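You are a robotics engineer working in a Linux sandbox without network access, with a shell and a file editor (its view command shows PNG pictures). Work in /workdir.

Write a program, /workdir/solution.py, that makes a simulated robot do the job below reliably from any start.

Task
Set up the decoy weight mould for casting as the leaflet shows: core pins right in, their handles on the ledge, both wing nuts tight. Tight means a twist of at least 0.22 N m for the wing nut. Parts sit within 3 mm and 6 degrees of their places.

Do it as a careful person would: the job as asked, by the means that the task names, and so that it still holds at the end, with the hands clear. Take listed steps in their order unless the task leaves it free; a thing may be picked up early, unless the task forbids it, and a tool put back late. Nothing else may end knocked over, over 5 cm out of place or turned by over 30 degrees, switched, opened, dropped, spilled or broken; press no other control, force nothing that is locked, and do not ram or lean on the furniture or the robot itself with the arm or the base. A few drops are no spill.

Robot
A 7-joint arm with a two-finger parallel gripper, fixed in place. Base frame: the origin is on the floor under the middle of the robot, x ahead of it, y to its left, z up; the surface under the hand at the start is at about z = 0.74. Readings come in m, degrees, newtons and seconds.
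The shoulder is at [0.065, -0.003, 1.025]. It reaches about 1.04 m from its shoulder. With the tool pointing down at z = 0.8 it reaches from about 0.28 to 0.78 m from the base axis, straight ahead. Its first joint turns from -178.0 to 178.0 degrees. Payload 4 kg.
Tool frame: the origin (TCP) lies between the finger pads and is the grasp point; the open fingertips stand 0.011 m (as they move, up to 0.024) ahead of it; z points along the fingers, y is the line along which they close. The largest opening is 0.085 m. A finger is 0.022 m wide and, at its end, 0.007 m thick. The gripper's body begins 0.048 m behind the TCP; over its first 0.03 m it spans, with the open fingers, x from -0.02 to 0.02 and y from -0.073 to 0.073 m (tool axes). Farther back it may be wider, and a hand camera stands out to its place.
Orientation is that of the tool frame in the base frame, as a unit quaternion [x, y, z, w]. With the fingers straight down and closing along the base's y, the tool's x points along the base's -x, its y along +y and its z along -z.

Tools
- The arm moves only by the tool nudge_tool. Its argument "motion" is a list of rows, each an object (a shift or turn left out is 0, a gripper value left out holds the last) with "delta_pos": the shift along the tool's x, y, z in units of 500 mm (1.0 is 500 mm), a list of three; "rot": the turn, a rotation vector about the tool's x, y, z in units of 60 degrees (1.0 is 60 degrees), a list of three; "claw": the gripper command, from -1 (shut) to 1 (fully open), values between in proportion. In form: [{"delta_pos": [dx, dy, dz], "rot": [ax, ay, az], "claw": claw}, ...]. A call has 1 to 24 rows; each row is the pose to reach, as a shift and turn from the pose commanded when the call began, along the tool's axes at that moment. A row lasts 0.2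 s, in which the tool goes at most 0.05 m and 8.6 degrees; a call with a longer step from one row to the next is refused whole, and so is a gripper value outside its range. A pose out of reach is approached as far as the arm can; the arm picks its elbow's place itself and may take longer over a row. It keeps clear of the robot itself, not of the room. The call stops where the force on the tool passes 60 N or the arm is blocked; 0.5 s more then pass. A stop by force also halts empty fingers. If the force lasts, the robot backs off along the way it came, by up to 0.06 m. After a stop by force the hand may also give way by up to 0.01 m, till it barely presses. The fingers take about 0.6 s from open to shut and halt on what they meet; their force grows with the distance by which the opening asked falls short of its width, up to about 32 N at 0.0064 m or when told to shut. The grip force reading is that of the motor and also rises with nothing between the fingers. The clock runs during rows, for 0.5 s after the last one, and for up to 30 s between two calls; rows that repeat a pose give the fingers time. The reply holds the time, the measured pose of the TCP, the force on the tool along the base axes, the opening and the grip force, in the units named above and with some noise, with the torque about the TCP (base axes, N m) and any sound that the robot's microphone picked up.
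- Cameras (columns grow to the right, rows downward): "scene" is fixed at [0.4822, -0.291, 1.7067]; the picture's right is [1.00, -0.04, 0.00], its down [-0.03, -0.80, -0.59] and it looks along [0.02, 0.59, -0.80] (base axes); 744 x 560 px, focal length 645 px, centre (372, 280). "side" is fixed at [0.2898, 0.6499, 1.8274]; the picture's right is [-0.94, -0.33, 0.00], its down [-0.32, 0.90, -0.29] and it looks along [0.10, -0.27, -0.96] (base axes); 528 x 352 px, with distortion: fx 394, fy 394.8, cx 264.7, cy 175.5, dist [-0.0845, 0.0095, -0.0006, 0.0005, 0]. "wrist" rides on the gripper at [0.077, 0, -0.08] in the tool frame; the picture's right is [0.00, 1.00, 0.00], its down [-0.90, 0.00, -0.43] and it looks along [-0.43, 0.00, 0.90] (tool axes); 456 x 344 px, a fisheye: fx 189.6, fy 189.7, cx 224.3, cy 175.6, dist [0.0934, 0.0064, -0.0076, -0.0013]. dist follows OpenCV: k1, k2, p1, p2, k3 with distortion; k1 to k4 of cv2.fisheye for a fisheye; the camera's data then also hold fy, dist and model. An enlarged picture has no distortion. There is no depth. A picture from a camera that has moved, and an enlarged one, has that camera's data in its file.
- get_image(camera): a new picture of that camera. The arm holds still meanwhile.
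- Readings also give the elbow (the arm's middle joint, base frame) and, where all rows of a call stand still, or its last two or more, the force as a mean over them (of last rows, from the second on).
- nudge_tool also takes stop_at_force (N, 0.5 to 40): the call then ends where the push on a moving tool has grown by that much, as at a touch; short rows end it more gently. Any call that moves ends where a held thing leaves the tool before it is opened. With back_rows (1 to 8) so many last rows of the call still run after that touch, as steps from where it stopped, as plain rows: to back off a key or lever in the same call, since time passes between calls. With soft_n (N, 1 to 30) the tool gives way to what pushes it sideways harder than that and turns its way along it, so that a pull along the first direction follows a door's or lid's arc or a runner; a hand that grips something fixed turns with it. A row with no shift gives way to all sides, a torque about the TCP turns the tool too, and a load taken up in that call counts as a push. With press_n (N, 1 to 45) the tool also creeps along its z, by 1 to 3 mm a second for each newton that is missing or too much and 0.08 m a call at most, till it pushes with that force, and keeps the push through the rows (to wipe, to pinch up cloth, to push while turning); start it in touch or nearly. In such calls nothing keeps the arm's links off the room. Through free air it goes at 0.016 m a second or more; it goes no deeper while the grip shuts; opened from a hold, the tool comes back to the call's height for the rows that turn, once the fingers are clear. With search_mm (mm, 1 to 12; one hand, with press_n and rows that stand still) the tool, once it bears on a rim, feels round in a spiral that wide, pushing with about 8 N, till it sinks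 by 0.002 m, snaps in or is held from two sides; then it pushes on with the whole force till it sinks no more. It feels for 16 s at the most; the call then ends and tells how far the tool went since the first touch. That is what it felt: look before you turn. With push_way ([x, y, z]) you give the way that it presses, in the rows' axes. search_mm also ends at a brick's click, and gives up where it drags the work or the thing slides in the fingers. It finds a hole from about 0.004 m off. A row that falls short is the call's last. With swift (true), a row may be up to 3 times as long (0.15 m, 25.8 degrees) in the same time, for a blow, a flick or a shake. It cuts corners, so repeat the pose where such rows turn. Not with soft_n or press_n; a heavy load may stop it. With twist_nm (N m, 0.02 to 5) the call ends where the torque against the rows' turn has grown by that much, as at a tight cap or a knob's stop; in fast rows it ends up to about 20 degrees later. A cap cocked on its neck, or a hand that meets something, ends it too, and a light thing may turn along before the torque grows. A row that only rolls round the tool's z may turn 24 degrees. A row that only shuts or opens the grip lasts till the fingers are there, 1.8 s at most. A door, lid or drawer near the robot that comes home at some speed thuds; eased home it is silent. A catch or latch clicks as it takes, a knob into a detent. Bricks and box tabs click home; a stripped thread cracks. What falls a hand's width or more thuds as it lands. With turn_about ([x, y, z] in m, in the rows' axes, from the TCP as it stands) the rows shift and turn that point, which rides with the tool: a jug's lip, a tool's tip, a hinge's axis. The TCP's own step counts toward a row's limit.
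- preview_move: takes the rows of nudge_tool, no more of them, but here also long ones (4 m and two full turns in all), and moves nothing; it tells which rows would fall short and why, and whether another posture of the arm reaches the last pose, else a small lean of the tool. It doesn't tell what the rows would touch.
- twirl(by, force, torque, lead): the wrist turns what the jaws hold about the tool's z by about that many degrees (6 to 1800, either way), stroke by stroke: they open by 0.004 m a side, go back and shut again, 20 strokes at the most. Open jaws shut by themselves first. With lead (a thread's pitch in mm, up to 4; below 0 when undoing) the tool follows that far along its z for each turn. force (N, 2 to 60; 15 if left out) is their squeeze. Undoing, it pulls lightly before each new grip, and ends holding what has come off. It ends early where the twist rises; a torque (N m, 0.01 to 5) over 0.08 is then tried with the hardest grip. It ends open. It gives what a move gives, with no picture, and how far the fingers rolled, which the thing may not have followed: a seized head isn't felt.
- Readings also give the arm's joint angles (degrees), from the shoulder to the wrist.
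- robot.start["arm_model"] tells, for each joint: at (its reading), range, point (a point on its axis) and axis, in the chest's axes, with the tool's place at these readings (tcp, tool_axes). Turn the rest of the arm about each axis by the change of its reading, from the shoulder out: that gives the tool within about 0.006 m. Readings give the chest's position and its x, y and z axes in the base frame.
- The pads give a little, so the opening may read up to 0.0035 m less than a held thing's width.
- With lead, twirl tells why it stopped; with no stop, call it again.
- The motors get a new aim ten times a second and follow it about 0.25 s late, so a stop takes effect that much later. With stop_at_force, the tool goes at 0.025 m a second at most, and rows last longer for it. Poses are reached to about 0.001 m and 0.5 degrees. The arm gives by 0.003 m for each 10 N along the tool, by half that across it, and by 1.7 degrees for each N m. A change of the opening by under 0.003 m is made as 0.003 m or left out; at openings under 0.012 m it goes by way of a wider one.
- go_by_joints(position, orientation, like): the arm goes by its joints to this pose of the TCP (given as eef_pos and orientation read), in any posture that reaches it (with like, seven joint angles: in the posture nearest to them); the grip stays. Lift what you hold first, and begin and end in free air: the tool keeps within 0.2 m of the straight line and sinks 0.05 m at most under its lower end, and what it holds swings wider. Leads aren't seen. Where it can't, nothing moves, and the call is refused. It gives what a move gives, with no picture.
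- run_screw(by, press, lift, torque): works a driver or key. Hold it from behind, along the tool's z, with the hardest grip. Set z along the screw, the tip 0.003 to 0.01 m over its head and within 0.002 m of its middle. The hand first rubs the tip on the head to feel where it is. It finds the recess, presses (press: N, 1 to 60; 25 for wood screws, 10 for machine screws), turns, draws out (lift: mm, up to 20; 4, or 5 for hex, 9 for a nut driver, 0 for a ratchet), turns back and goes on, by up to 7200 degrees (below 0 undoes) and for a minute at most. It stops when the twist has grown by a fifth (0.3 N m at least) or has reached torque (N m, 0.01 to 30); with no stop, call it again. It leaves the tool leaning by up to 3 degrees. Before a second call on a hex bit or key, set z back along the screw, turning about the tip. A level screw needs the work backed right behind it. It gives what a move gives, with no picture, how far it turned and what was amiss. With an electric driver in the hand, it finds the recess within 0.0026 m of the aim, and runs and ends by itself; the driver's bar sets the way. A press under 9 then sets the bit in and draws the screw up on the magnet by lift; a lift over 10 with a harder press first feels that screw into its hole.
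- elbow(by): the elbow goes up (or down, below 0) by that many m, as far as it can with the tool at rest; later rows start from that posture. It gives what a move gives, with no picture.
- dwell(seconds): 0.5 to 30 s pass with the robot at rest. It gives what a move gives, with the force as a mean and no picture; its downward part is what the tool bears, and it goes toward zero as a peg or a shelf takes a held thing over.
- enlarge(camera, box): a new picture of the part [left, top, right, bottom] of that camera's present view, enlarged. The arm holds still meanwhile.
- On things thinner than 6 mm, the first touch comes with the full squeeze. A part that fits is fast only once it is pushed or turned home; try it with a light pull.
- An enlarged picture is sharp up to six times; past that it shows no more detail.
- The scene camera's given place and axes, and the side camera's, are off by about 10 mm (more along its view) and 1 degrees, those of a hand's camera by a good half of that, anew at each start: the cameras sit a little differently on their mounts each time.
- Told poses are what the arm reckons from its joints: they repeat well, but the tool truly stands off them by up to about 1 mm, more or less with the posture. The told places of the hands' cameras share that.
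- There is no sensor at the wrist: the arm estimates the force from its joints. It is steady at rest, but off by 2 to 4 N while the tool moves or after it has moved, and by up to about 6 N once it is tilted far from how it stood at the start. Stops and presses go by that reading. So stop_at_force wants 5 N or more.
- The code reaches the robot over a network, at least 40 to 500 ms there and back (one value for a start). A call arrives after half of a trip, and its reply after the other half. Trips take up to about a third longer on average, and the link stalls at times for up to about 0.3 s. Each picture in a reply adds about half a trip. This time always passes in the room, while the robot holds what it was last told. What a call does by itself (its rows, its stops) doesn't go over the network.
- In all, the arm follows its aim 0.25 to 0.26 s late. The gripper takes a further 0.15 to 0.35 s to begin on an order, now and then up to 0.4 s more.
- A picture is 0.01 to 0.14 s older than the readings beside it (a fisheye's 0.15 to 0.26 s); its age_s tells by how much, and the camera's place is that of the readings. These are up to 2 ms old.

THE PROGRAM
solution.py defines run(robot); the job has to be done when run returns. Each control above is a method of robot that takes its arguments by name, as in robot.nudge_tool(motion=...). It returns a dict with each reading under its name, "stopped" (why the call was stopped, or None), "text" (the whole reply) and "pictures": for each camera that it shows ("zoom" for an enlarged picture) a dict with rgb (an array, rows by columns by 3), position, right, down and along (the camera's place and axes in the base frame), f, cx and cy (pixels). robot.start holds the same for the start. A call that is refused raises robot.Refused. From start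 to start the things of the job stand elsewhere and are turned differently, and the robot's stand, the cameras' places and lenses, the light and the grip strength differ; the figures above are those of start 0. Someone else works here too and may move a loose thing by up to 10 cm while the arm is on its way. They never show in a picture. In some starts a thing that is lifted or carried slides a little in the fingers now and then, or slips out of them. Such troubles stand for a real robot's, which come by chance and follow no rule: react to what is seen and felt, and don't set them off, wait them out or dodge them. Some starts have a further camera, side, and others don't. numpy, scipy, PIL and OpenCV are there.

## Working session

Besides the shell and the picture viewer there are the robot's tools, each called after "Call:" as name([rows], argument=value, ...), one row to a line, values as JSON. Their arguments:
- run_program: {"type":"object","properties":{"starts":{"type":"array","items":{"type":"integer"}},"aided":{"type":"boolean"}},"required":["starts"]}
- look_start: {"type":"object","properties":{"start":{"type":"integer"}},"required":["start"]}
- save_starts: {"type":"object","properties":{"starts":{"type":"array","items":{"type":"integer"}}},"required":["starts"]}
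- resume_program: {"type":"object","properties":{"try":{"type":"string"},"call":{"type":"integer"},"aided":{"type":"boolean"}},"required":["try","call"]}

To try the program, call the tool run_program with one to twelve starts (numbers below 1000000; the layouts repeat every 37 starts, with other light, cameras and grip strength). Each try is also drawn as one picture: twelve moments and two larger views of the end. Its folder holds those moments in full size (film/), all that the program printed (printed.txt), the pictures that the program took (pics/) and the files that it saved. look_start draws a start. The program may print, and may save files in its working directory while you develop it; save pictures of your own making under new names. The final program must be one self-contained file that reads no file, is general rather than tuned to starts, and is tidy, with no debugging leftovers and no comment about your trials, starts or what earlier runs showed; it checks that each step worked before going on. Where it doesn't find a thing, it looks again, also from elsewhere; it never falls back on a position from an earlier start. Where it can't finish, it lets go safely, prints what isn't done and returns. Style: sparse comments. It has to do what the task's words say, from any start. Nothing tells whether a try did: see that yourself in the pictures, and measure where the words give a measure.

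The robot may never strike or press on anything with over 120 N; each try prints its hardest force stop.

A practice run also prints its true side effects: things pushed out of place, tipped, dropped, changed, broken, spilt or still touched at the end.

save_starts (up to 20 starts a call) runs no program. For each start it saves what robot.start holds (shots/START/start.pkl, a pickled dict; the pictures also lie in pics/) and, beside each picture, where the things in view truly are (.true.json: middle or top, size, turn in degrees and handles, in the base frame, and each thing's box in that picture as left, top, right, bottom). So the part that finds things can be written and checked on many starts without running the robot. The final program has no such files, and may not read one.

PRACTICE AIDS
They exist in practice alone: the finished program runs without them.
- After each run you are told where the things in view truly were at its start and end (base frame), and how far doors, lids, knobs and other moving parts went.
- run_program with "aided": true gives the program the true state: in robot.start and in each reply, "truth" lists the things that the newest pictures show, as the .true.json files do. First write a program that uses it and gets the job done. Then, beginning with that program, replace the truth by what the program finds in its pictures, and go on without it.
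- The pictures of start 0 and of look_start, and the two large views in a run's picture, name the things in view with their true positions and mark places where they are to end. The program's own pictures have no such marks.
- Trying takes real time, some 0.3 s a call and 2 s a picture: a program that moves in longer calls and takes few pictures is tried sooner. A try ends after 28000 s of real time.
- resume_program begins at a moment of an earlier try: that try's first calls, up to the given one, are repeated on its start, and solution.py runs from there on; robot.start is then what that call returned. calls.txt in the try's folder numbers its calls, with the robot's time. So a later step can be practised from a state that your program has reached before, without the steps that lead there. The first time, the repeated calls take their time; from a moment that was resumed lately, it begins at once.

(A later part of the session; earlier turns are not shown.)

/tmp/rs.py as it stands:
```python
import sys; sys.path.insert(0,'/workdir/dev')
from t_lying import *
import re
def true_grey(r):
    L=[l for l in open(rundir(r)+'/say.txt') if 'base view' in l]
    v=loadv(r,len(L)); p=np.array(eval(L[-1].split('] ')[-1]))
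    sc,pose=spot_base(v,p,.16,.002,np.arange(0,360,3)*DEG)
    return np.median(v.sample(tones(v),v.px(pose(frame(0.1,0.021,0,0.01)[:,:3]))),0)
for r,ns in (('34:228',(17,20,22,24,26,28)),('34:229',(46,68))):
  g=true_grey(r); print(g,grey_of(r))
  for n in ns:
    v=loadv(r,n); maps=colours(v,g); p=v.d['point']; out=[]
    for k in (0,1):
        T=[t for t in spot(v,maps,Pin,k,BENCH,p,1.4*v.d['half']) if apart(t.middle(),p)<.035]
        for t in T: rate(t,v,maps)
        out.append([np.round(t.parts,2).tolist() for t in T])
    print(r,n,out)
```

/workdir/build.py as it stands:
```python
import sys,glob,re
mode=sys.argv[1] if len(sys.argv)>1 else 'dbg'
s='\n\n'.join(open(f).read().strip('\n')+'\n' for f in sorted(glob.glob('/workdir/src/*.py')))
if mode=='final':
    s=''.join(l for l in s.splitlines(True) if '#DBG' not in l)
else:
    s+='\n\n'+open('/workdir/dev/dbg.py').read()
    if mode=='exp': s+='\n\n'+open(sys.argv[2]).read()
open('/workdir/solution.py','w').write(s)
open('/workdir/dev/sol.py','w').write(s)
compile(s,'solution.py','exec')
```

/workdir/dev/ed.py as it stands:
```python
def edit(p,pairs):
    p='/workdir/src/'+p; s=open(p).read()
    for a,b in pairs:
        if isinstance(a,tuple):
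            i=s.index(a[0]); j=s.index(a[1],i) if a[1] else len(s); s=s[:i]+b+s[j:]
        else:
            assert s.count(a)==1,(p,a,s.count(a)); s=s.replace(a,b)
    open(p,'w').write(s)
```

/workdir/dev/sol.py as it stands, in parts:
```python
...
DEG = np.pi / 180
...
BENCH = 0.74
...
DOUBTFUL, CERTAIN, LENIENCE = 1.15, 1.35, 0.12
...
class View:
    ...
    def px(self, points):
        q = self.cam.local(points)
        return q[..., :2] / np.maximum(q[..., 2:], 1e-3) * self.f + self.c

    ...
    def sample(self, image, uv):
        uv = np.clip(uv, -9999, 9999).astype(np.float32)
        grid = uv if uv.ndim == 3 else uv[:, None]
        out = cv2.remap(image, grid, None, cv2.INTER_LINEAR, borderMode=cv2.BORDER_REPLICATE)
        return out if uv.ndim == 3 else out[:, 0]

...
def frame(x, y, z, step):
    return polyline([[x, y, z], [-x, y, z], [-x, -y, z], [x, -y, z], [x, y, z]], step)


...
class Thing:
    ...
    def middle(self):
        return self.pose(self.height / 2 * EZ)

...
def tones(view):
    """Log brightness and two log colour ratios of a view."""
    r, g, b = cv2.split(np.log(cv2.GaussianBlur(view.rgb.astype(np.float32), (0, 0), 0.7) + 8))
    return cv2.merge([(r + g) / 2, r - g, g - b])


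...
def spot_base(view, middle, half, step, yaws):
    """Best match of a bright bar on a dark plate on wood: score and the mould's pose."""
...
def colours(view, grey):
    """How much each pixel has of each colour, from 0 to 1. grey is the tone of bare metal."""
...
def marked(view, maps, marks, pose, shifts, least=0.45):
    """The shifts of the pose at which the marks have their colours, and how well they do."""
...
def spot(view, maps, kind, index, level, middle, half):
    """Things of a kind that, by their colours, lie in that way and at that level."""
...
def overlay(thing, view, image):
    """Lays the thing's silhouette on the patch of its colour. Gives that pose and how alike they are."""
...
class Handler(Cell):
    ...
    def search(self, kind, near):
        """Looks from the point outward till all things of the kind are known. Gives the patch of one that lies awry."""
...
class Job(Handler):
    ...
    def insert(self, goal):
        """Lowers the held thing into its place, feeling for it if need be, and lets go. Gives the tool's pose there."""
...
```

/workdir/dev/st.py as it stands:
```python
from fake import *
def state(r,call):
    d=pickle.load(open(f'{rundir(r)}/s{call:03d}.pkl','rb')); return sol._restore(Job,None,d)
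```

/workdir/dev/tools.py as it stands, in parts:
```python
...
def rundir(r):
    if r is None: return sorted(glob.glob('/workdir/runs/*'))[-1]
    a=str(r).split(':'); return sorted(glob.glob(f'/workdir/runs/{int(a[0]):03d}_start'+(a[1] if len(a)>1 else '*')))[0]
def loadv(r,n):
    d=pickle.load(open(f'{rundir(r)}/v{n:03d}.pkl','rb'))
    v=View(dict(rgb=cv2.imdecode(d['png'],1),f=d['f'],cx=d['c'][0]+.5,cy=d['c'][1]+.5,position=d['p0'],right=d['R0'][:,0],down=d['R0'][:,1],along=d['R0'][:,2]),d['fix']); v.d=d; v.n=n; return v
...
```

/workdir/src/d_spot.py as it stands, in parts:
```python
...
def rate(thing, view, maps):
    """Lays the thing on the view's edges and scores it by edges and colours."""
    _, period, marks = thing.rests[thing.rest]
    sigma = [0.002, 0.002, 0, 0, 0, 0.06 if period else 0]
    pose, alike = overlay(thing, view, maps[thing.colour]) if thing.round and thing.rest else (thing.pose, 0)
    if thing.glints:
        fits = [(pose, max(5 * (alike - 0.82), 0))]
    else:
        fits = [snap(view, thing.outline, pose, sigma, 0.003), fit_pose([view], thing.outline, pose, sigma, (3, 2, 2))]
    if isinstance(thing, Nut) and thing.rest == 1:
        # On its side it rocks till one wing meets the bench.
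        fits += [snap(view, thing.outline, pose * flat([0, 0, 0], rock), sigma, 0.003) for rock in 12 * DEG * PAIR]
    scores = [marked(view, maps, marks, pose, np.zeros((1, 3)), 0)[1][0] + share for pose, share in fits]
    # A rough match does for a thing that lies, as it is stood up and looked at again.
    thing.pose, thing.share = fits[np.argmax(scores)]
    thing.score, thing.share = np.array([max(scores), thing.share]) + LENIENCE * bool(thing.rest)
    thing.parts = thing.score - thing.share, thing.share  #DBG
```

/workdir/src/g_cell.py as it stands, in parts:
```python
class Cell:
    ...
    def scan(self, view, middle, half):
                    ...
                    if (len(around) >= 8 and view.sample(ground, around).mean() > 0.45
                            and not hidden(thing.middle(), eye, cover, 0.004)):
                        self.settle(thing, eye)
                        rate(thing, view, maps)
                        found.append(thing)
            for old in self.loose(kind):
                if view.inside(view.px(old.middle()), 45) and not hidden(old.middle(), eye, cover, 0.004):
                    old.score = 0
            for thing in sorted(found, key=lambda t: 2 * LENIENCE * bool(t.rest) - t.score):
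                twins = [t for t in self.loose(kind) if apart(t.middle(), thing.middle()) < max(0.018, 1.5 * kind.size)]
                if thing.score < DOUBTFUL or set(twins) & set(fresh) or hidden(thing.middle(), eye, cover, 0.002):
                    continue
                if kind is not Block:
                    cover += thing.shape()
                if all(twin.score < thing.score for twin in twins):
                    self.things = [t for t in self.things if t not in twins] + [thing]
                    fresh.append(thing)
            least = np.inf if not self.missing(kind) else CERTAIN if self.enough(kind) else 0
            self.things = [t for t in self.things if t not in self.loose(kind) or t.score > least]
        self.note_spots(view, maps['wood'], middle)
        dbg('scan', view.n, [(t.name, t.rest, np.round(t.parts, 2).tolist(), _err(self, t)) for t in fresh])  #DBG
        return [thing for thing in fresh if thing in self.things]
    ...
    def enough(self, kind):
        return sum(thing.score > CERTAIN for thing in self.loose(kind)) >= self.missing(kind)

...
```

```bash
cd /workdir && python3 build.py >/dev/null; python3 /tmp/rs.py; grep -nE "scan|gather|patch" runs/034_start228/say.txt | cut -c1-260 | head -40; cat dev/t_lying.py | head -40
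```

```text
[ 4.9872932  -0.01522226 -0.01539417] [ 5.005514   -0.01664146 -0.01720273]
34:228 17 [[[0.89, 0.34], [0.88, 0.33]], [[1.0, 0.65]]]
34:228 20 [[[0.9, 0.28], [0.73, 0.44]], [[1.0, 0.35], [0.8, 0.12]]]
34:228 22 [[[0.85, 0.35], [0.78, 0.41]], [[1.0, 0.37], [1.0, 0.12]]]
34:228 24 [[[0.87, 0.36], [0.75, 0.27]], [[1.0, 0.37], [0.75, 0.12]]]
34:228 26 [[[0.93, 0.39], [0.83, 0.32]], [[1.0, 0.55], [0.91, 0.12]]]
34:228 28 [[[0.87, 0.4], [0.92, 0.38]], [[1.0, 0.29], [0.88, 0.12]]]
[ 5.258687   -0.05755189 -0.02206319] [ 5.258344   -0.05750839 -0.02220187]
34:229 46 [[[0.87, 0.26], [0.93, 0.35]], [[1.0, 0.46], [0.87, 0.12]]]
34:229 68 [[[0.85, 0.32], [0.93, 0.32]], [[1.0, 0.45], [0.87, 0.12]]]
22:[c16 t31 r28] scan 6 [('core pin', 0, [1.0, 0.69], [-0.0, 1.3, 0.1]), ('pouring cup', 0, [1.0, 0.94], [0.1, 1.7, 0.1]), ('wing nut', 0, [1.0, 0.8], [0.6, 2.6, 0.1]), ('wing nut', 0, [1.0, 0.76], [0.7, 2.2, 0.1])]
25:[c18 t37 r34] scan 7 [('mould top', 0, [0.93, 0.86], [0.4, 1.5, 0.1]), ('wing nut', 0, [1.0, 0.79], [0.9, 1.6, 0.1]), ('wing nut', 0, [1.0, 0.78], [1.1, 1.4, 0.1])]
28:[c20 t41 r40] scan 8 [('mould top', 0, [1.0, 0.86], [0.5, 1.4, 0.1]), ('brass collar', 0, [1.0, 0.86], [0.1, 1.2, 0.1]), ('wing nut', 2, [0.79, 0.53], [367.3, 16.9, -2.9]), ('wing nut', 2, [1.0, 0.32], [368.0, -54.7, -2.9]), ('wing nut', 2, [0.86, 0.42], [3
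31:[c22 t47 r49] scan 9 [('pouring cup', 0, [0.99, 0.95], [0.1, 1.7, 0.1]), ('pouring cup', 0, [0.95, 0.77], [0.7, 1.4, 0.1]), ('pouring cup', 0, [0.8, 0.76], [0.1, 1.3, 0.1]), ('wing nut', 1, [0.99, 0.33], [392.4, 88.3, -2.7]), ('wing nut', 2, [0.79, 0.47], [
34:[c24 t54 r56] scan 10 [('pin block', 0, [1.0, 0.91], [0.669, 0.331, 0.747]), ('pouring cup', 0, [0.88, 0.79], [-0.2, 1.6, 0.1]), ('pouring cup', 0, [0.89, 0.6], [0.2, 1.6, 0.1]), ('guide pin', 0, [0.97, 0.78], [1.0, 1.8, 0.1])]
37:[c26 t60 r64] scan 11 [('core pin', 0, [1.0, 0.75], [-0.4, 1.7, 0.1]), ('core pin', 0, [1.0, 0.71], [0.3, 1.2, 0.1]), ('core pin', 0, [1.0, 0.69], [0.5, 0.9, 0.1]), ('guide pin', 0, [1.0, 0.5], [0.3, 1.0, 0.1])]
40:[c28 t66 r70] scan 12 [('core pin', 0, [1.0, 0.75], [-0.7, 2.3, 0.1]), ('core pin', 0, [1.0, 0.71], [-0.6, 2.0, 0.1])]
43:[c30 t71 r75] scan 13 [('pin block', 0, [0.92, 0.93], [0.668, 0.331, 0.747]), ('guide pin', 0, [1.0, 0.64], [0.0, 1.4, -0.4])]
46:[c32 t78 r81] scan 14 [('brass collar', 0, [1.0, 0.99], [1.0, 2.2, 0.1])]
49:[c34 t84 r85] scan 15 [('core pin', 0, [1.0, 0.75], [0.7, 1.6, 0.1]), ('guide pin', 0, [1.0, 0.62], [0.5, 1.1, 0.1])]
69:[c48 t113 r105] scan 17 [('core pin', 0, [1.0, 0.75], [-0.8, 1.8, 0.1]), ('wing nut', 2, [0.78, 0.38], [62.5, 538.7, -2.9]), ('guide pin', 0, [0.88, 0.36], [-182.0, 118.7, -3.9])]
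70:[c48 t113 r105] patch 17 guide pin 214 [0.467,0.4911,0.7481]
71:[c48 t113 r105] gather guide pin width 0.006887 z 1.776e-15 lean 0 slack 0.02
87:[c60 t139 r126] scan 18 [('core pin', 0, [1.0, 0.78], [-0.6, 2.1, 0.1]), ('core pin', 0, [1.0, 0.76], [-0.7, 1.8, 0.1]), ('guide pin', 0, [0.89, 0.44], [-152.3, 111.8, -3.9]), ('guide pin', 0, [0.98, 0.28], [-155.4, 139.1, 0.1])]
88:[c60 t139 r126] patch 18 guide pin 120 [0.4776,0.4751,0.7481]
91:[c62 t145 r129] scan 19 [('guide pin', 1, [1.0, 0.47], [-162.8, 100.1, -15.0])]
94:[c64 t147 r132] scan 20 [('guide pin', 0, [0.86, 0.36], [-166.4, 97.9, -3.9]), ('guide pin', 0, [0.73, 0.43], [-153.0, 110.4, -3.9])]
95:[c64 t147 r132] patch 20 guide pin 179 [0.482,0.4795,0.7481]
96:[c64 t147 r132] gather guide pin width 0.006332 z 1.554e-15 lean 0 slack 0.02
111:[c75 t169 r152] scan 21 [('core pin', 0, [1.0, 0.76], [-0.6, 2.0, 0.1]), ('core pin', 0, [0.99, 0.72], [-0.8, 2.3, 0.1]), ('guide pin', 1, [1.0, 0.52], [-164.7, 102.1, -15.0]), ('guide pin', 0, [0.86, 0.31], [-154.6, 141.7, 0.1])]
114:[c77 t174 r156] scan 22 [('guide pin', 0, [0.85, 0.38], [-163.0, 105.0, -3.9])]
115:[c77 t174 r156] patch 22 guide pin 181 [0.48,0.4805,0.7481]
116:[c77 t174 r156] gather guide pin width 0.006602 z 1.554e-15 lean 0 slack 0.02
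131:[c88 t195 r173] scan 23 [('core pin', 0, [1.0, 0.78], [-0.4, 2.0, 0.1]), ('core pin', 0, [1.0, 0.75], [-0.4, 2.3, 0.1]), ('guide pin', 0, [0.75, 0.52], [-169.0, 100.3, -3.9]), ('guide pin', 0, [0.95, 0.27], [-155.1, 141.2, 0.1])]
134:[c90 t200 r178] scan 24 [('guide pin', 0, [0.85, 0.5], [-169.2, 98.4, -3.9])]
135:[c90 t200 r178] patch 24 guide pin 184 [0.4799,0.4803,0.7481]
136:[c90 t200 r178] gather guide pin width 0.006768 z 9.992e-16 lean 0 slack 0.02
151:[c101 t223 r199] scan 25 [('core pin', 0, [1.0, 0.75], [-0.5, 2.3, 0.1]), ('core pin', 0, [1.0, 0.71], [-0.5, 2.1, 0.1]), ('guide pin', 0, [0.84, 0.48], [-156.0, 111.5, -3.9]), ('guide pin', 0, [0.98, 0.3], [-155.3, 139.1, 0.1])]
154:[c103 t229 r204] scan 26 [('guide pin', 0, [0.93, 0.43], [-167.2, 100.2, -3.9])]
155:[c103 t229 r204] patch 26 guide pin 188 [0.4797,0.4803,0.7481]
156:[c103 t229 r204] gather guide pin width 0.006367 z 5.551e-16 lean 0 slack 0.02
171:[c114 t252 r222] scan 27 [('core pin', 0, [1.0, 0.78], [-0.4, 1.9, 0.1]), ('core pin', 0, [1.0, 0.72], [-0.8, 1.4, 0.1]), ('guide pin', 0, [0.92, 0.35], [-168.1, 98.7, -3.9]), ('guide pin', 0, [0.89, 0.36], [-154.7, 114.4, -3.9]), ('guide pin', 0, [0.98, 0
174:[c116 t257 r227] scan 28 [('guide pin', 0, [0.92, 0.27], [-156.2, 112.7, -3.9]), ('guide pin', 0, [0.72, 0.46], [-167.8, 97.4, -3.9])]
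175:[c116 t257 r227] patch 28 guide pin 177 [0.4799,0.4803,0.7481]
176:[c116 t257 r227] gather guide pin width 0.005929 z 8.882e-16 lean 0 slack 0.02
191:[c127 t280 r248] scan 29 [('core pin', 0, [1.0, 0.78], [-0.6, 1.7, 0.1]), ('core pin', 0, [0.99, 0.75], [-0.5, 1.9, 0.1]), ('guide pin', 0, [0.83, 0.55], [-167.3, 98.0, -3.9]), ('guide pin', 0, [0.82, 0.44], [-155.6, 111.9, -3.9]), ('guide pin', 0, [0.95, 
194:[c129 t286 r252] scan 30 [('guide pin', 0, [0.93, 0.34], [-167.7, 98.7, -3.9]), ('guide pin', 0, [0.86, 0.33], [-156.0, 113.1, -3.9])]
195:[c129 t286 r252] patch 30 guide pin 183 [0.4802,0.4802,0.7481]
196:[c129 t286 r252] gather guide pin width 0.00594 z 1.11e-15 lean 0 slack 0.02
211:[c140 t309 r273] scan 31 [('core pin', 0, [1.0, 0.79], [-0.6, 1.9, 0.1]), ('core pin', 0, [1.0, 0.75], [-0.7, 2.1, 0.1]), ('guide pin', 0, [0.97, 0.27], [-155.5, 140.2, 0.1]), ('guide pin', 0, [0.9, 0.32], [-154.8, 114.2, -3.9])]
from st import *
import re
def cases(kindname, runs):
    for r in runs:
        for l in open(rundir(r)+'/say.txt'):
            m=re.search(r'\] scan (\d+) ',l)
            if m and "('%s', 1,"%kindname in l: yield r,int(m.group(1))
def grey_of(r):
    fs=sorted(glob.glob(rundir(r)+'/v0*.pkl'))
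    best=None
    v=loadv(r,4); sc,pose=spot_base(v,v.d['point'],.16,.002,np.arange(0,360,5)*DEG)
    face=pose(frame(0.1,0.021,0,0.01)[:,:3]); return np.median(v.sample(tones(v),v.px(face)),0)
if __name__=='__main__':
    kind={'nut':Nut,'pin':Pin}[sys.argv[1]]; ims=[]; labels=[]; G={}
    for r,n in cases(kind.name,sys.argv[2:]):
        v=loadv(r,n)
        if v.d['half']>.1: continue
        if r not in G: G[r]=grey_of(r)
        maps=colours(v,G[r]); p=v.d['point']
        T=spot(v,maps,kind,1,BENCH,p,.03)
        for t in T: rate(t,v,maps)
        if not T: print(r,n,'none'); continue
        t=max(T,key=lambda t:t.score)
        sh=[float(v.sample(maps[c],v.px(t.pose(P[:,:3]))).mean().round(2)) for c,P in kind.rests[1].marks]
        print(r,n,np.round(t.parts,2),sh)
        c=v.px(t.middle()); s=int(.032*v.f/np.linalg.norm(v.cam.p-t.middle())); Z=220/(2*s)
        M=np.c_[np.eye(2)*Z,110-c*Z]; im=cv2.warpAffine(v.rgb,M,(220,220),flags=cv2.INTER_CUBIC); raw=im.copy()
        for col,P in kind.rests[1].marks:
            for u in v.px(t.pose(P[:,:3]))*Z+M[:,2]: cv2.circle(im,tuple(np.round(u).astype(int)),2,(255,0,0) if col[0]=='-' else (0,255,0),-1)
        for u in v.px(t.pose(t.outline(t.pose.local(v.cam.p))[:,:3]))*Z+M[:,2]: cv2.circle(im,tuple(np.round(u).astype(int)),1,(0,120,255),-1)
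        st=np.repeat((255*cv2.warpAffine(maps['steel'],M,(220,220)))[...,None],3,2).astype(np.uint8)
        ims.append(np.hstack([raw,im,st])); labels.append(f'{r} {n}')
    mont.mont(ims[::max(1,len(ims)//10)][:10],'/workdir/m1.png',2,660,labels=labels[::max(1,len(ims)//10)][:10])
```

```bash
cd /workdir && cat > /tmp/fp.py <<'EOF'
import sys; sys.path.insert(0,'/workdir/dev')
from t_lying import *
import re, multiprocessing as mp
def true_grey(r):
    L=[l for l in open(rundir(r)+'/say.txt') if 'base view' in l]
    v=loadv(r,len(L)); p=np.array(eval(L[-1].split('] ')[-1]))
    sc,pose=spot_base(v,p,.16,.002,np.arange(0,360,3)*DEG)
    return np.median(v.sample(tones(v),v.px(pose(frame(0.1,0.021,0,0.01)[:,:3]))),0)
def work(r):
    g=true_grey(r); out=[]
    ns=[int(m.group(1)) for l in open(rundir(r)+'/say.txt') for m in [re.search(r'\] scan (\d+) ',l)] if m][:22]
    for n in ns:
        v=loadv(r,n); maps=colours(v,g); p=v.d['point']
        for t in spot(v,maps,Pin,1,BENCH,p,1.4*v.d['half']):
            pose,alike=overlay(t,v,maps['steel'])
            c=marked(v,maps,t.rests[1].marks,pose,np.zeros((1,3)),0)[1][0]
            if alike>.74: out.append((r,n,round(float(alike),3),round(float(c),2),np.round(t.middle()[:2],3).tolist(), v.d['half']))
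    return out
if __name__=='__main__':
    with mp.Pool(6) as P:
        for o in P.map(work,sys.argv[1:]):
            for x in sorted(o,key=lambda x:-x[2])[:7]: print(x)
EOF
ls runs | tail -50 | tr '\n' ' '; nproc
```

```text
022_start18 022_start3 023_start18 024_start37 024_start41 024_start46 024_start54 025_start80 025_start81 025_start84 025_start85 025_start86 025_start88 026_start113 026_start116 026_start119 026_start126 026_start127 026_start130 027_start119 028_start148 028_start149 028_start151 028_start156 028_start161 028_start166 029_start161 029_start193 029_start194 029_start198 029_start200 029_start235 030_start200 031_start225 031_start230 031_start231 031_start272 032_start227 032_start228 032_start232 032_start240 033_start222 033_start227 033_start228 033_start232 033_start240 034_start228 034_start229 034_start232 034_start240 2
```

```bash
cd /workdir && ls /tmp/fp.py && sed -i 's/mp.Pool(6)/mp.Pool(2)/' /tmp/fp.py && time timeout 560 python3 /tmp/fp.py 34:228 34:229 34:232 34:240 26:113 26:116 2>&1 | tail -50
```

```text
/tmp/fp.py
('34:228', 17, 0.927, 1.0, [0.467, 0.491], 0.075)
('34:228', 9, 0.917, 0.29, [0.804, -0.104], 0.15)
('34:228', 26, 0.906, 1.0, [0.48, 0.48], 0.075)
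('34:228', 14, 0.892, 0.8, [0.481, -0.48], 0.15)
('34:228', 18, 0.891, 1.0, [0.482, 0.479], 0.15)
('34:228', 19, 0.89, 1.0, [0.482, 0.48], 0.075)
('34:228', 8, 0.885, 0.3, [0.804, -0.11], 0.15)
('34:229', 24, 0.939, 1.0, [0.557, 0.049], 0.075)
('34:229', 20, 0.914, 0.83, [0.962, 0.002], 0.15)
('34:229', 20, 0.907, 0.84, [0.931, 0.23], 0.15)
('34:229', 13, 0.887, 0.87, [0.781, -0.156], 0.15)
('34:229', 17, 0.887, 0.56, [0.509, 0.565], 0.15)
('34:229', 20, 0.885, 0.19, [0.929, 0.252], 0.15)
('34:229', 21, 0.884, 0.48, [-0.025, 0.151], 0.15)
('34:232', 9, 0.919, 0.3, [0.752, 0.372], 0.15)
('34:232', 18, 0.901, 1.0, [0.446, 0.169], 0.075)
('34:232', 13, 0.9, 0.89, [0.765, -0.064], 0.15)
('34:232', 14, 0.895, 0.7, [0.084, 0.597], 0.15)
('34:232', 10, 0.89, 0.3, [0.747, 0.377], 0.15)
('34:232', 14, 0.876, 0.47, [0.379, 0.513], 0.15)
('34:232', 8, 0.874, 0.33, [0.53, 0.411], 0.15)
('34:240', 9, 0.898, 0.66, [0.564, -0.157], 0.15)
('34:240', 18, 0.89, 1.0, [0.436, -0.494], 0.075)
('34:240', 22, 0.888, 0.61, [0.564, -0.047], 0.15)
('34:240', 13, 0.872, 0.78, [0.39, -0.548], 0.15)
('34:240', 9, 0.869, 0.85, [0.462, 0.059], 0.15)
('34:240', 14, 0.859, 0.51, [0.634, 0.481], 0.15)
('34:240', 9, 0.852, 0.67, [0.564, -0.206], 0.15)
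('26:113', 19, 0.903, 0.73, [0.767, -0.397], 0.15)
('26:113', 21, 0.9, 0.79, [0.63, 0.372], 0.15)
('26:113', 8, 0.865, 0.33, [0.566, -0.068], 0.15)
('26:113', 9, 0.861, 0.31, [0.718, -0.187], 0.15)
('26:113', 23, 0.859, 0.27, [0.558, -0.004], 0.075)
('26:113', 9, 0.858, 0.3, [0.718, -0.179], 0.15)
('26:113', 9, 0.851, 0.33, [0.564, -0.17], 0.15)
('26:116', 13, 0.892, 0.86, [0.752, -0.126], 0.15)
('26:116', 7, 0.87, 0.31, [0.442, 0.367], 0.15)
('26:116', 32, 0.869, 0.64, [0.409, 0.317], 0.15)
('26:116', 60, 0.861, 0.27, [0.635, 0.2], 0.132)
('26:116', 10, 0.858, 0.28, [0.713, 0.319], 0.15)
('26:116', 8, 0.855, 0.33, [0.522, 0.348], 0.15)
('26:116', 10, 0.851, 0.28, [0.724, 0.31], 0.15)
real	0m48.455s
user	1m32.107s
sys	0m0.335s
```

```bash
cd /workdir && cat > /tmp/e1.py <<'EOF'
import sys; sys.path.insert(0,'/workdir/dev')
from ed import edit
edit('d_spot.py',[
("""    _, period, marks = thing.rests[thing.rest]
    sigma = [0.002, 0.002, 0, 0, 0, 0.06 if period else 0]
""","""    _, period, marks = thing.rests[thing.rest]

    def tinted(pose):
        return marked(view, maps, marks, pose, np.zeros((1, 3)), 0)[1][0]

    sigma = [0.002, 0.002, 0, 0, 0, 0.06 if period else 0]
"""),
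("max(5 * (alike - 0.82), 0)","max(3 * (alike - 0.74) - 1.5 * (1 - tinted(pose)), 0)"),
("scores = [marked(view, maps, marks, pose, np.zeros((1, 3)), 0)[1][0] + share for pose, share in fits]","scores = [tinted(pose) + share for pose, share in fits]"),
])
edit('g_cell.py',[
("sorted(found, key=lambda t: 2 * LENIENCE * bool(t.rest) - t.score)","sorted(found, key=lambda t: -t.score - 2 * LENIENCE * (t.score > CERTAIN and not t.rest))"),
("                if kind is not Block:\n                    cover +=","                if kind is not Block and (thing.score > CERTAIN or not self.enough(kind)):\n                    cover +="),
])
EOF
python3 /tmp/e1.py && python3 build.py && python3 /tmp/rs.py && cat dev/e_right.py && cat dev/rsum.sh
```

```text
[ 4.9872932  -0.01522226 -0.01539417] [ 5.005514   -0.01664146 -0.01720273]
34:228 17 [[[0.89, 0.34], [0.88, 0.33]], [[1.0, 0.68]]]
34:228 20 [[[0.9, 0.28], [0.73, 0.44]], [[1.0, 0.5], [0.8, 0.12]]]
34:228 22 [[[0.85, 0.35], [0.78, 0.41]], [[1.0, 0.51], [1.0, 0.24]]]
34:228 24 [[[0.87, 0.36], [0.75, 0.27]], [[1.0, 0.51], [0.75, 0.12]]]
34:228 26 [[[0.93, 0.39], [0.83, 0.32]], [[1.0, 0.62], [0.91, 0.12]]]
34:228 28 [[[0.87, 0.4], [0.92, 0.38]], [[1.0, 0.46], [0.88, 0.12]]]
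[ 5.258687   -0.05755189 -0.02206319] [ 5.258344   -0.05750839 -0.02220187]
34:229 46 [[[0.87, 0.26], [0.93, 0.35]], [[1.0, 0.56], [0.87, 0.12]]]
34:229 68 [[[0.85, 0.32], [0.93, 0.32]], [[1.0, 0.56], [0.87, 0.12]]]
def run(robot):
    job = Job(robot)
    job.find_mould(); job.survey()
    g = np.random.default_rng(int(robot.start['pictures']['wrist']['f'] * 100))
    _STATE['budget'] = 900
    def topple(kind, thing, view):
        if kind is Nut: thing.hub, thing.axis = Nut.tips, 1
        plan = None
        spots = job.bare_spots(thing, (), (0.55, 0.7) if kind is Nut else (0.4, 0.68))
        for k in g.permutation(len(spots)):
            tilt = lying(0.022, 66, EX) if kind is Nut else lying(0.008, 30, EX)
            goals = [flat(spots[k], y * DEG) * tilt for y in g.permutation(np.arange(0, 360, 15))[:24 if kind is Nut else 2]]
            balls = np.vstack([s.balls() for s in thing.solids])
            goals = [q for q, gap in zip(goals, clearance(goals, balls, job.solids(thing))) if gap > 0.035]
            plan = job.plan(thing, goals, 0.03, 0, 9 * DEG) if goals else None
            if plan: break
        try:
            if plan and job.pick(thing, view, *plan[:2]):
                job.set_down(plan[2])
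        finally:
            if kind is Nut: del thing.hub, thing.axis
        dbg('TOPPLED', kind.name, bool(plan))
    for kind in (Pin, Nut, Cup, Nut, Pin, Cup, Nut, Pin, Cup, Nut, Nut, Pin):
        if _STATE['calls'] > 400: break
        near = job.base.pose.p
        try:
            thing, view = job.find(kind, near)
            if not thing.rest: topple(kind, thing, view)
            near = thing.middle()
            for attempt in range(7):
                thing.score = max(thing.score, 1.4)
                thing, view = job.find(kind, near)
                dbg('STATE', kind.name, attempt, 'rest', thing.rest, _truth(job, thing))
                if not thing.rest: break
                job.make_way(thing, view)
                near = thing.middle()
        except Trouble as t:
            dbg('TROUBLE', t)
            if job.held is not None: job.put_back()
            if job.lost is not None: job.retrieve()
for d in /workdir/runs/$1_start*; do echo "== $(basename $d) $(tail -1 $d/printed.txt | cut -c1-100)"; grep -E "STATE|TOPPLED .* True|TROUBLE|gather|leant on|plain posture|stopped in" $d/say.txt | grep -vE "force on the tool changed|left the tool|^\[c1 " | sed -E 's/ t[0-9]+ r[0-9]+\]/]/; s/\(.truth., \[[^]]*\], [-0-9.]+, /t/; s/ to \[.* q / /; s/STATE //; s/guide pin/pin/; s/pouring cup/cup/; s/wing nut/nut/; s/TOPPLED/\nTOP/; s/ width.*//; s/ rest /r/; s/ True//' | cut -c1-75 | tr '\n' ' ' | cut -c1-1700; echo; done
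```

Call:
run_program(starts=[298,301,304,307,309,313])

```text
start 298: the program ran to its end; ended at 911 s after 470 calls; force stops 0; side effects: none; picture: runs/035_start298/film.png
truly, at the start (base frame, m): guide pin middle [0.475, 0.245, 0.756], turned -67.0 degrees; guide pin middle [0.54, 0.076, 0.76], turned -96.0 degrees; core pin middle [0.372, 0.314, 0.748], turned 134.0 degrees; pouring cup middle [0.508, 0.286, 0.755], turned -131.0 degrees; core pin middle [0.399, 0.212, 0.748], turned -147.0 degrees; pouring cup middle [0.604, -0.087, 0.755], turned 57.0 degrees; core pin middle [0.372, 0.12, 0.748], turned 59.0 degrees; pouring cup middle [0.342, -0.049, 0.755], turned -126.0 degrees; core pin middle [0.401, 0.022, 0.748], turned 56.0 degrees; pouring cup middle [0.526, -0.307, 0.755], turned 39.0 degrees; mould top middle [0.655, -0.473, 0.751], turned 8.0 degrees; brass collar middle [0.655, -0.036, 0.744], turned 8.0 degrees; brass collar middle [0.41, -0.484, 0.744], turned 93.0 degrees; wing nut middle [0.396, -0.339, 0.75], turned 119.0 degrees; wing nut middle [0.464, -0.525, 0.75], turned -53.0 degrees; pin block middle [0.567, 0.123, 0.746], turned -96.0 degrees
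truly, at the end (base frame, m): guide pin middle [0.516, -0.2, 0.766], turned -124.0 degrees; core pin middle [0.513, -0.178, 0.766], turned -90.0 degrees; pouring cup middle [0.531, -0.178, 0.794], turned 127.0 degrees; core pin middle [0.513, -0.146, 0.766], turned -90.0 degrees; pouring cup middle [0.531, -0.082, 0.794], turned 43.0 degrees; core pin middle [0.513, -0.114, 0.766], turned -90.0 degrees; pouring cup middle [0.531, -0.146, 0.794], turned 173.0 degrees; core pin middle [0.513, -0.082, 0.766], turned -90.0 degrees; pouring cup middle [0.531, -0.114, 0.794], turned -6.0 degrees; mould top middle [0.531, -0.129, 0.777], turned -90.0 degrees; brass collar middle [0.531, -0.038, 0.792], turned 10.0 degrees; brass collar middle [0.531, -0.222, 0.792], turned 123.0 degrees; wing nut middle [0.53, -0.038, 0.806], turned -119.0 degrees; wing nut middle [0.53, -0.222, 0.806], turned 69.0 degrees; decoy weight mould leaflet middle [0.805, -0.023, 0.873], turned -88.0 degrees; pin block middle [0.567, 0.123, 0.746], turned -96.0 degrees
The mould is set up.

start 301: the program ran to its end; ended at 952 s after 490 calls; force stops 0; side effects: none; picture: runs/035_start301/film.png
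truly, at the start (base frame, m): guide pin middle [0.315, 0.512, 0.76], turned -45.0 degrees; guide pin middle [0.373, 0.381, 0.756], turned -4.0 degrees; core pin middle [0.18, 0.447, 0.748], turned 144.0 degrees; pouring cup middle [0.138, 0.538, 0.755], turned -96.0 degrees; core pin middle [0.177, 0.377, 0.748], turned -44.0 degrees; pouring cup middle [0.616, 0.351, 0.755], turned -166.0 degrees; core pin middle [0.253, 0.328, 0.748], turned -42.0 degrees; pouring cup middle [0.33, 0.653, 0.755], turned 22.0 degrees; core pin middle [0.36, 0.167, 0.748], turned -126.0 degrees; pouring cup middle [0.316, 0.433, 0.755], turned -72.0 degrees; mould top middle [0.723, 0.036, 0.751], turned 152.0 degrees; brass collar middle [0.557, 0.088, 0.744], turned 22.0 degrees; brass collar middle [0.513, 0.143, 0.744], turned 16.0 degrees; wing nut middle [0.477, 0.025, 0.75], turned -122.0 degrees; wing nut middle [0.686, -0.085, 0.75], turned 174.0 degrees; pin block middle [0.366, 0.492, 0.746], turned -45.0 degrees
truly, at the end (base frame, m): guide pin middle [0.577, 0.224, 0.766], turned -75.0 degrees; core pin middle [0.56, 0.237, 0.766], turned -45.0 degrees; pouring cup middle [0.572, 0.25, 0.794], turned 159.0 degrees; core pin middle [0.536, 0.259, 0.766], turned -46.0 degrees; pouring cup middle [0.504, 0.318, 0.794], turned -135.0 degrees; core pin middle [0.514, 0.283, 0.766], turned -46.0 degrees; pouring cup middle [0.549, 0.273, 0.794], turned -84.0 degrees; core pin middle [0.491, 0.305, 0.766], turned -46.0 degrees; pouring cup middle [0.526, 0.296, 0.794], turned -142.0 degrees; mould top middle [0.538, 0.284, 0.777], turned 135.0 degrees; brass collar middle [0.602, 0.219, 0.792], turned 37.0 degrees; brass collar middle [0.472, 0.349, 0.792], turned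 45.0 degrees; wing nut middle [0.472, 0.348, 0.806], turned -92.0 degrees; wing nut middle [0.602, 0.218, 0.806], turned -61.0 degrees; decoy weight mould leaflet middle [0.679, 0.483, 0.873], turned -44.0 degrees; pin block middle [0.366, 0.492, 0.746], turned -45.0 degrees
The mould is set up.

start 304: the program ran to its end; ended at 44 s after 16 calls; force stops 0; side effects: none; picture: runs/035_start304/film.png
truly, at the start (base frame, m): guide pin middle [0.369, 0.521, 0.76], turned -65.0 degrees; guide pin middle [0.662, 0.328, 0.756], turned -177.0 degrees; core pin middle [0.279, 0.412, 0.748], turned 97.0 degrees; pouring cup middle [0.506, 0.168, 0.755], turned -47.0 degrees; core pin middle [0.32, 0.339, 0.748], turned -56.0 degrees; pouring cup middle [0.511, 0.437, 0.751], turned -63.0 degrees; core pin middle [0.352, 0.298, 0.748], turned -42.0 degrees; pouring cup middle [0.417, 0.205, 0.755], turned 119.0 degrees; core pin middle [0.392, 0.266, 0.748], turned -42.0 degrees; pouring cup middle [0.621, 0.438, 0.755], turned -161.0 degrees; mould top middle [0.964, 0.046, 0.751], turned -91.0 degrees; brass collar middle [0.764, 0.066, 0.744], turned 146.0 degrees; brass collar middle [0.761, 0.293, 0.744], turned 22.0 degrees; wing nut middle [0.742, 0.014, 0.75], turned -120.0 degrees; wing nut middle [0.751, -0.136, 0.75], turned -52.0 degrees; pin block middle [0.41, 0.485, 0.746], turned -65.0 degrees
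truly, at the end (base frame, m): guide pin middle [0.369, 0.521, 0.76], turned -65.0 degrees; guide pin middle [0.662, 0.328, 0.756], turned -177.0 degrees; core pin middle [0.279, 0.412, 0.748], turned 97.0 degrees; pouring cup middle [0.506, 0.168, 0.755], turned -47.0 degrees; core pin middle [0.32, 0.339, 0.748], turned -56.0 degrees; pouring cup middle [0.511, 0.437, 0.751], turned -63.0 degrees; core pin middle [0.352, 0.298, 0.748], turned -42.0 degrees; pouring cup middle [0.417, 0.205, 0.755], turned 119.0 degrees; core pin middle [0.392, 0.266, 0.748], turned -42.0 degrees; pouring cup middle [0.621, 0.438, 0.755], turned -161.0 degrees; mould top middle [0.964, 0.046, 0.751], turned -91.0 degrees; brass collar middle [0.764, 0.066, 0.744], turned 146.0 degrees; brass collar middle [0.761, 0.293, 0.744], turned 22.0 degrees; wing nut middle [0.742, 0.014, 0.75], turned -120.0 degrees; wing nut middle [0.751, -0.136, 0.75], turned -52.0 degrees
Stopped, as the arm was stopped on its way. Not fitted: guide pin, guide pin, core pin, core pin, core pin, core pin, mould top, brass collar, brass collar, wing nut, wing nut, pouring cup, pouring cup, pouring cup, pouring cup.

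start 307: the program ran to its end; ended at 907 s after 480 calls; force stops 0; side effects: none; picture: runs/035_start307/film.png
truly, at the start (base frame, m): guide pin middle [0.31, 0.604, 0.756], turned -177.0 degrees; guide pin middle [0.452, 0.472, 0.76], turned -69.0 degrees; core pin middle [0.118, 0.503, 0.748], turned 16.0 degrees; pouring cup middle [0.537, 0.463, 0.755], turned 110.0 degrees; core pin middle [0.328, 0.433, 0.748], turned -35.0 degrees; pouring cup middle [0.409, 0.332, 0.755], turned -104.0 degrees; core pin middle [0.328, 0.355, 0.748], turned -36.0 degrees; pouring cup middle [0.397, 0.115, 0.755], turned -152.0 degrees; core pin middle [0.345, 0.227, 0.748], turned 133.0 degrees; pouring cup middle [0.554, 0.379, 0.755], turned 145.0 degrees; mould top middle [0.848, -0.05, 0.751], turned 37.0 degrees; brass collar middle [0.664, 0.05, 0.744], turned -171.0 degrees; brass collar middle [0.563, 0.11, 0.744], turned -114.0 degrees; wing nut middle [0.689, -0.06, 0.75], turned -69.0 degrees; wing nut middle [0.656, -0.102, 0.75], turned 11.0 degrees
truly, at the end (base frame, m): guide pin middle [0.612, 0.188, 0.766], turned 124.0 degrees; core pin middle [0.595, 0.202, 0.766], turned -45.0 degrees; pouring cup middle [0.607, 0.215, 0.794], turned 93.0 degrees; core pin middle [0.572, 0.224, 0.766], turned -45.0 degrees; pouring cup middle [0.562, 0.26, 0.794], turned 171.0 degrees; core pin middle [0.549, 0.247, 0.766], turned -45.0 degrees; pouring cup middle [0.584, 0.237, 0.794], turned 174.0 degrees; core pin middle [0.526, 0.27, 0.766], turned -46.0 degrees; pouring cup middle [0.539, 0.283, 0.794], turned 145.0 degrees; mould top middle [0.573, 0.249, 0.777], turned -45.0 degrees; brass collar middle [0.638, 0.183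, 0.792], turned -155.0 degrees; brass collar middle [0.508, 0.313, 0.792], turned -99.0 degrees; wing nut middle [0.508, 0.313, 0.806], turned 121.0 degrees; wing nut middle [0.638, 0.183, 0.806], turned 113.0 degrees; decoy weight mould leaflet middle [0.807, 0.371, 0.873], turned -36.0 degrees; pin block middle [0.455, 0.527, 0.746], turned -69.0 degrees
The mould is set up.

start 309: the program ran to its end; ended at 1092 s after 520 calls; force stops 0; side effects: none; picture: runs/035_start309/film.png
truly, at the start (base frame, m): guide pin middle [0.38, 0.537, 0.76], turned -34.0 degrees; guide pin middle [0.463, 0.481, 0.76], turned -34.0 degrees; core pin middle [0.276, 0.511, 0.748], turned 63.0 degrees; pouring cup middle [0.577, 0.464, 0.755], turned 18.0 degrees; core pin middle [0.3, 0.405, 0.748], turned -20.0 degrees; pouring cup middle [0.536, 0.576, 0.755], turned 179.0 degrees; core pin middle [0.364, 0.383, 0.748], turned -38.0 degrees; pouring cup middle [0.526, 0.23, 0.755], turned -47.0 degrees; core pin middle [0.421, 0.263, 0.748], turned -13.0 degrees; pouring cup middle [0.489, 0.301, 0.755], turned -42.0 degrees; mould top middle [0.954, 0.085, 0.751], turned -56.0 degrees; brass collar middle [0.74, 0.164, 0.744], turned 66.0 degrees; brass collar middle [0.628, 0.158, 0.744], turned 174.0 degrees; wing nut middle [0.587, 0.129, 0.75], turned 156.0 degrees; wing nut middle [0.727, 0.054, 0.75], turned -89.0 degrees
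truly, at the end (base frame, m): guide pin middle [0.683, 0.259, 0.766], turned -79.0 degrees; core pin middle [0.665, 0.271, 0.766], turned -45.0 degrees; pouring cup middle [0.61, 0.352, 0.794], turned -6.0 degrees; core pin middle [0.643, 0.295, 0.766], turned -45.0 degrees; pouring cup middle [0.678, 0.284, 0.794], turned 104.0 degrees; core pin middle [0.62, 0.317, 0.766], turned -45.0 degrees; pouring cup middle [0.633, 0.33, 0.794], turned -104.0 degrees; core pin middle [0.597, 0.339, 0.766], turned -45.0 degrees; pouring cup middle [0.656, 0.307, 0.794], turned -96.0 degrees; mould top middle [0.644, 0.318, 0.777], turned -45.0 degrees; brass collar middle [0.709, 0.253, 0.792], turned 64.0 degrees; brass collar middle [0.579, 0.384, 0.792], turned -170.0 degrees; wing nut middle [0.709, 0.253, 0.806], turned -67.0 degrees; wing nut middle [0.578, 0.383, 0.806], turned -60.0 degrees; decoy weight mould leaflet middle [0.839, 0.49, 0.873], turned -28.0 degrees; pin block middle [0.434, 0.527, 0.746], turned -34.0 degrees
The mould is set up.

start 313: the program ran to its end; ended at 950 s after 484 calls; force stops 0; side effects: none; picture: runs/035_start313/film.png
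truly, at the start (base frame, m): guide pin middle [0.351, 0.485, 0.756], turned 134.0 degrees; guide pin middle [0.385, 0.516, 0.76], turned -47.0 degrees; core pin middle [0.175, 0.489, 0.748], turned 178.0 degrees; pouring cup middle [0.482, 0.566, 0.755], turned 33.0 degrees; core pin middle [0.27, 0.48, 0.748], turned -60.0 degrees; pouring cup middle [0.611, 0.455, 0.755], turned 160.0 degrees; core pin middle [0.305, 0.371, 0.748], turned -33.0 degrees; pouring cup middle [0.472, 0.25, 0.755], turned -142.0 degrees; core pin middle [0.406, 0.385, 0.748], turned 145.0 degrees; pouring cup middle [0.188, 0.381, 0.755], turned 57.0 degrees; mould top middle [0.789, 0.131, 0.751], turned 130.0 degrees; brass collar middle [0.449, 0.118, 0.744], turned 177.0 degrees; brass collar middle [0.599, -0.025, 0.744], turned -17.0 degrees; wing nut middle [0.691, 0.078, 0.75], turned 55.0 degrees; wing nut middle [0.68, -0.078, 0.75], turned -2.0 degrees
truly, at the end (base frame, m): guide pin middle [0.612, 0.259, 0.766], turned 118.0 degrees; core pin middle [0.594, 0.272, 0.766], turned -45.0 degrees; pouring cup middle [0.584, 0.307, 0.794], turned -53.0 degrees; core pin middle [0.572, 0.294, 0.766], turned -45.0 degrees; pouring cup middle [0.561, 0.329, 0.794], turned 84.0 degrees; core pin middle [0.549, 0.317, 0.766], turned -45.0 degrees; pouring cup middle [0.539, 0.352, 0.794], turned -142.0 degrees; core pin middle [0.526, 0.34, 0.766], turned -45.0 degrees; pouring cup middle [0.607, 0.284, 0.794], turned -53.0 degrees; mould top middle [0.573, 0.317, 0.777], turned 135.0 degrees; brass collar middle [0.508, 0.383, 0.792], turned -152.0 degrees; brass collar middle [0.639, 0.253, 0.792], turned 14.0 degrees; wing nut middle [0.508, 0.383, 0.806], turned 110.0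 degrees; wing nut middle [0.638, 0.253, 0.806], turned 107.0 degrees; decoy weight mould leaflet middle [0.74, 0.549, 0.873], turned -50.0 degrees; pin block middle [0.367, 0.568, 0.746], turned -47.0 degrees
The mould is set up.
```

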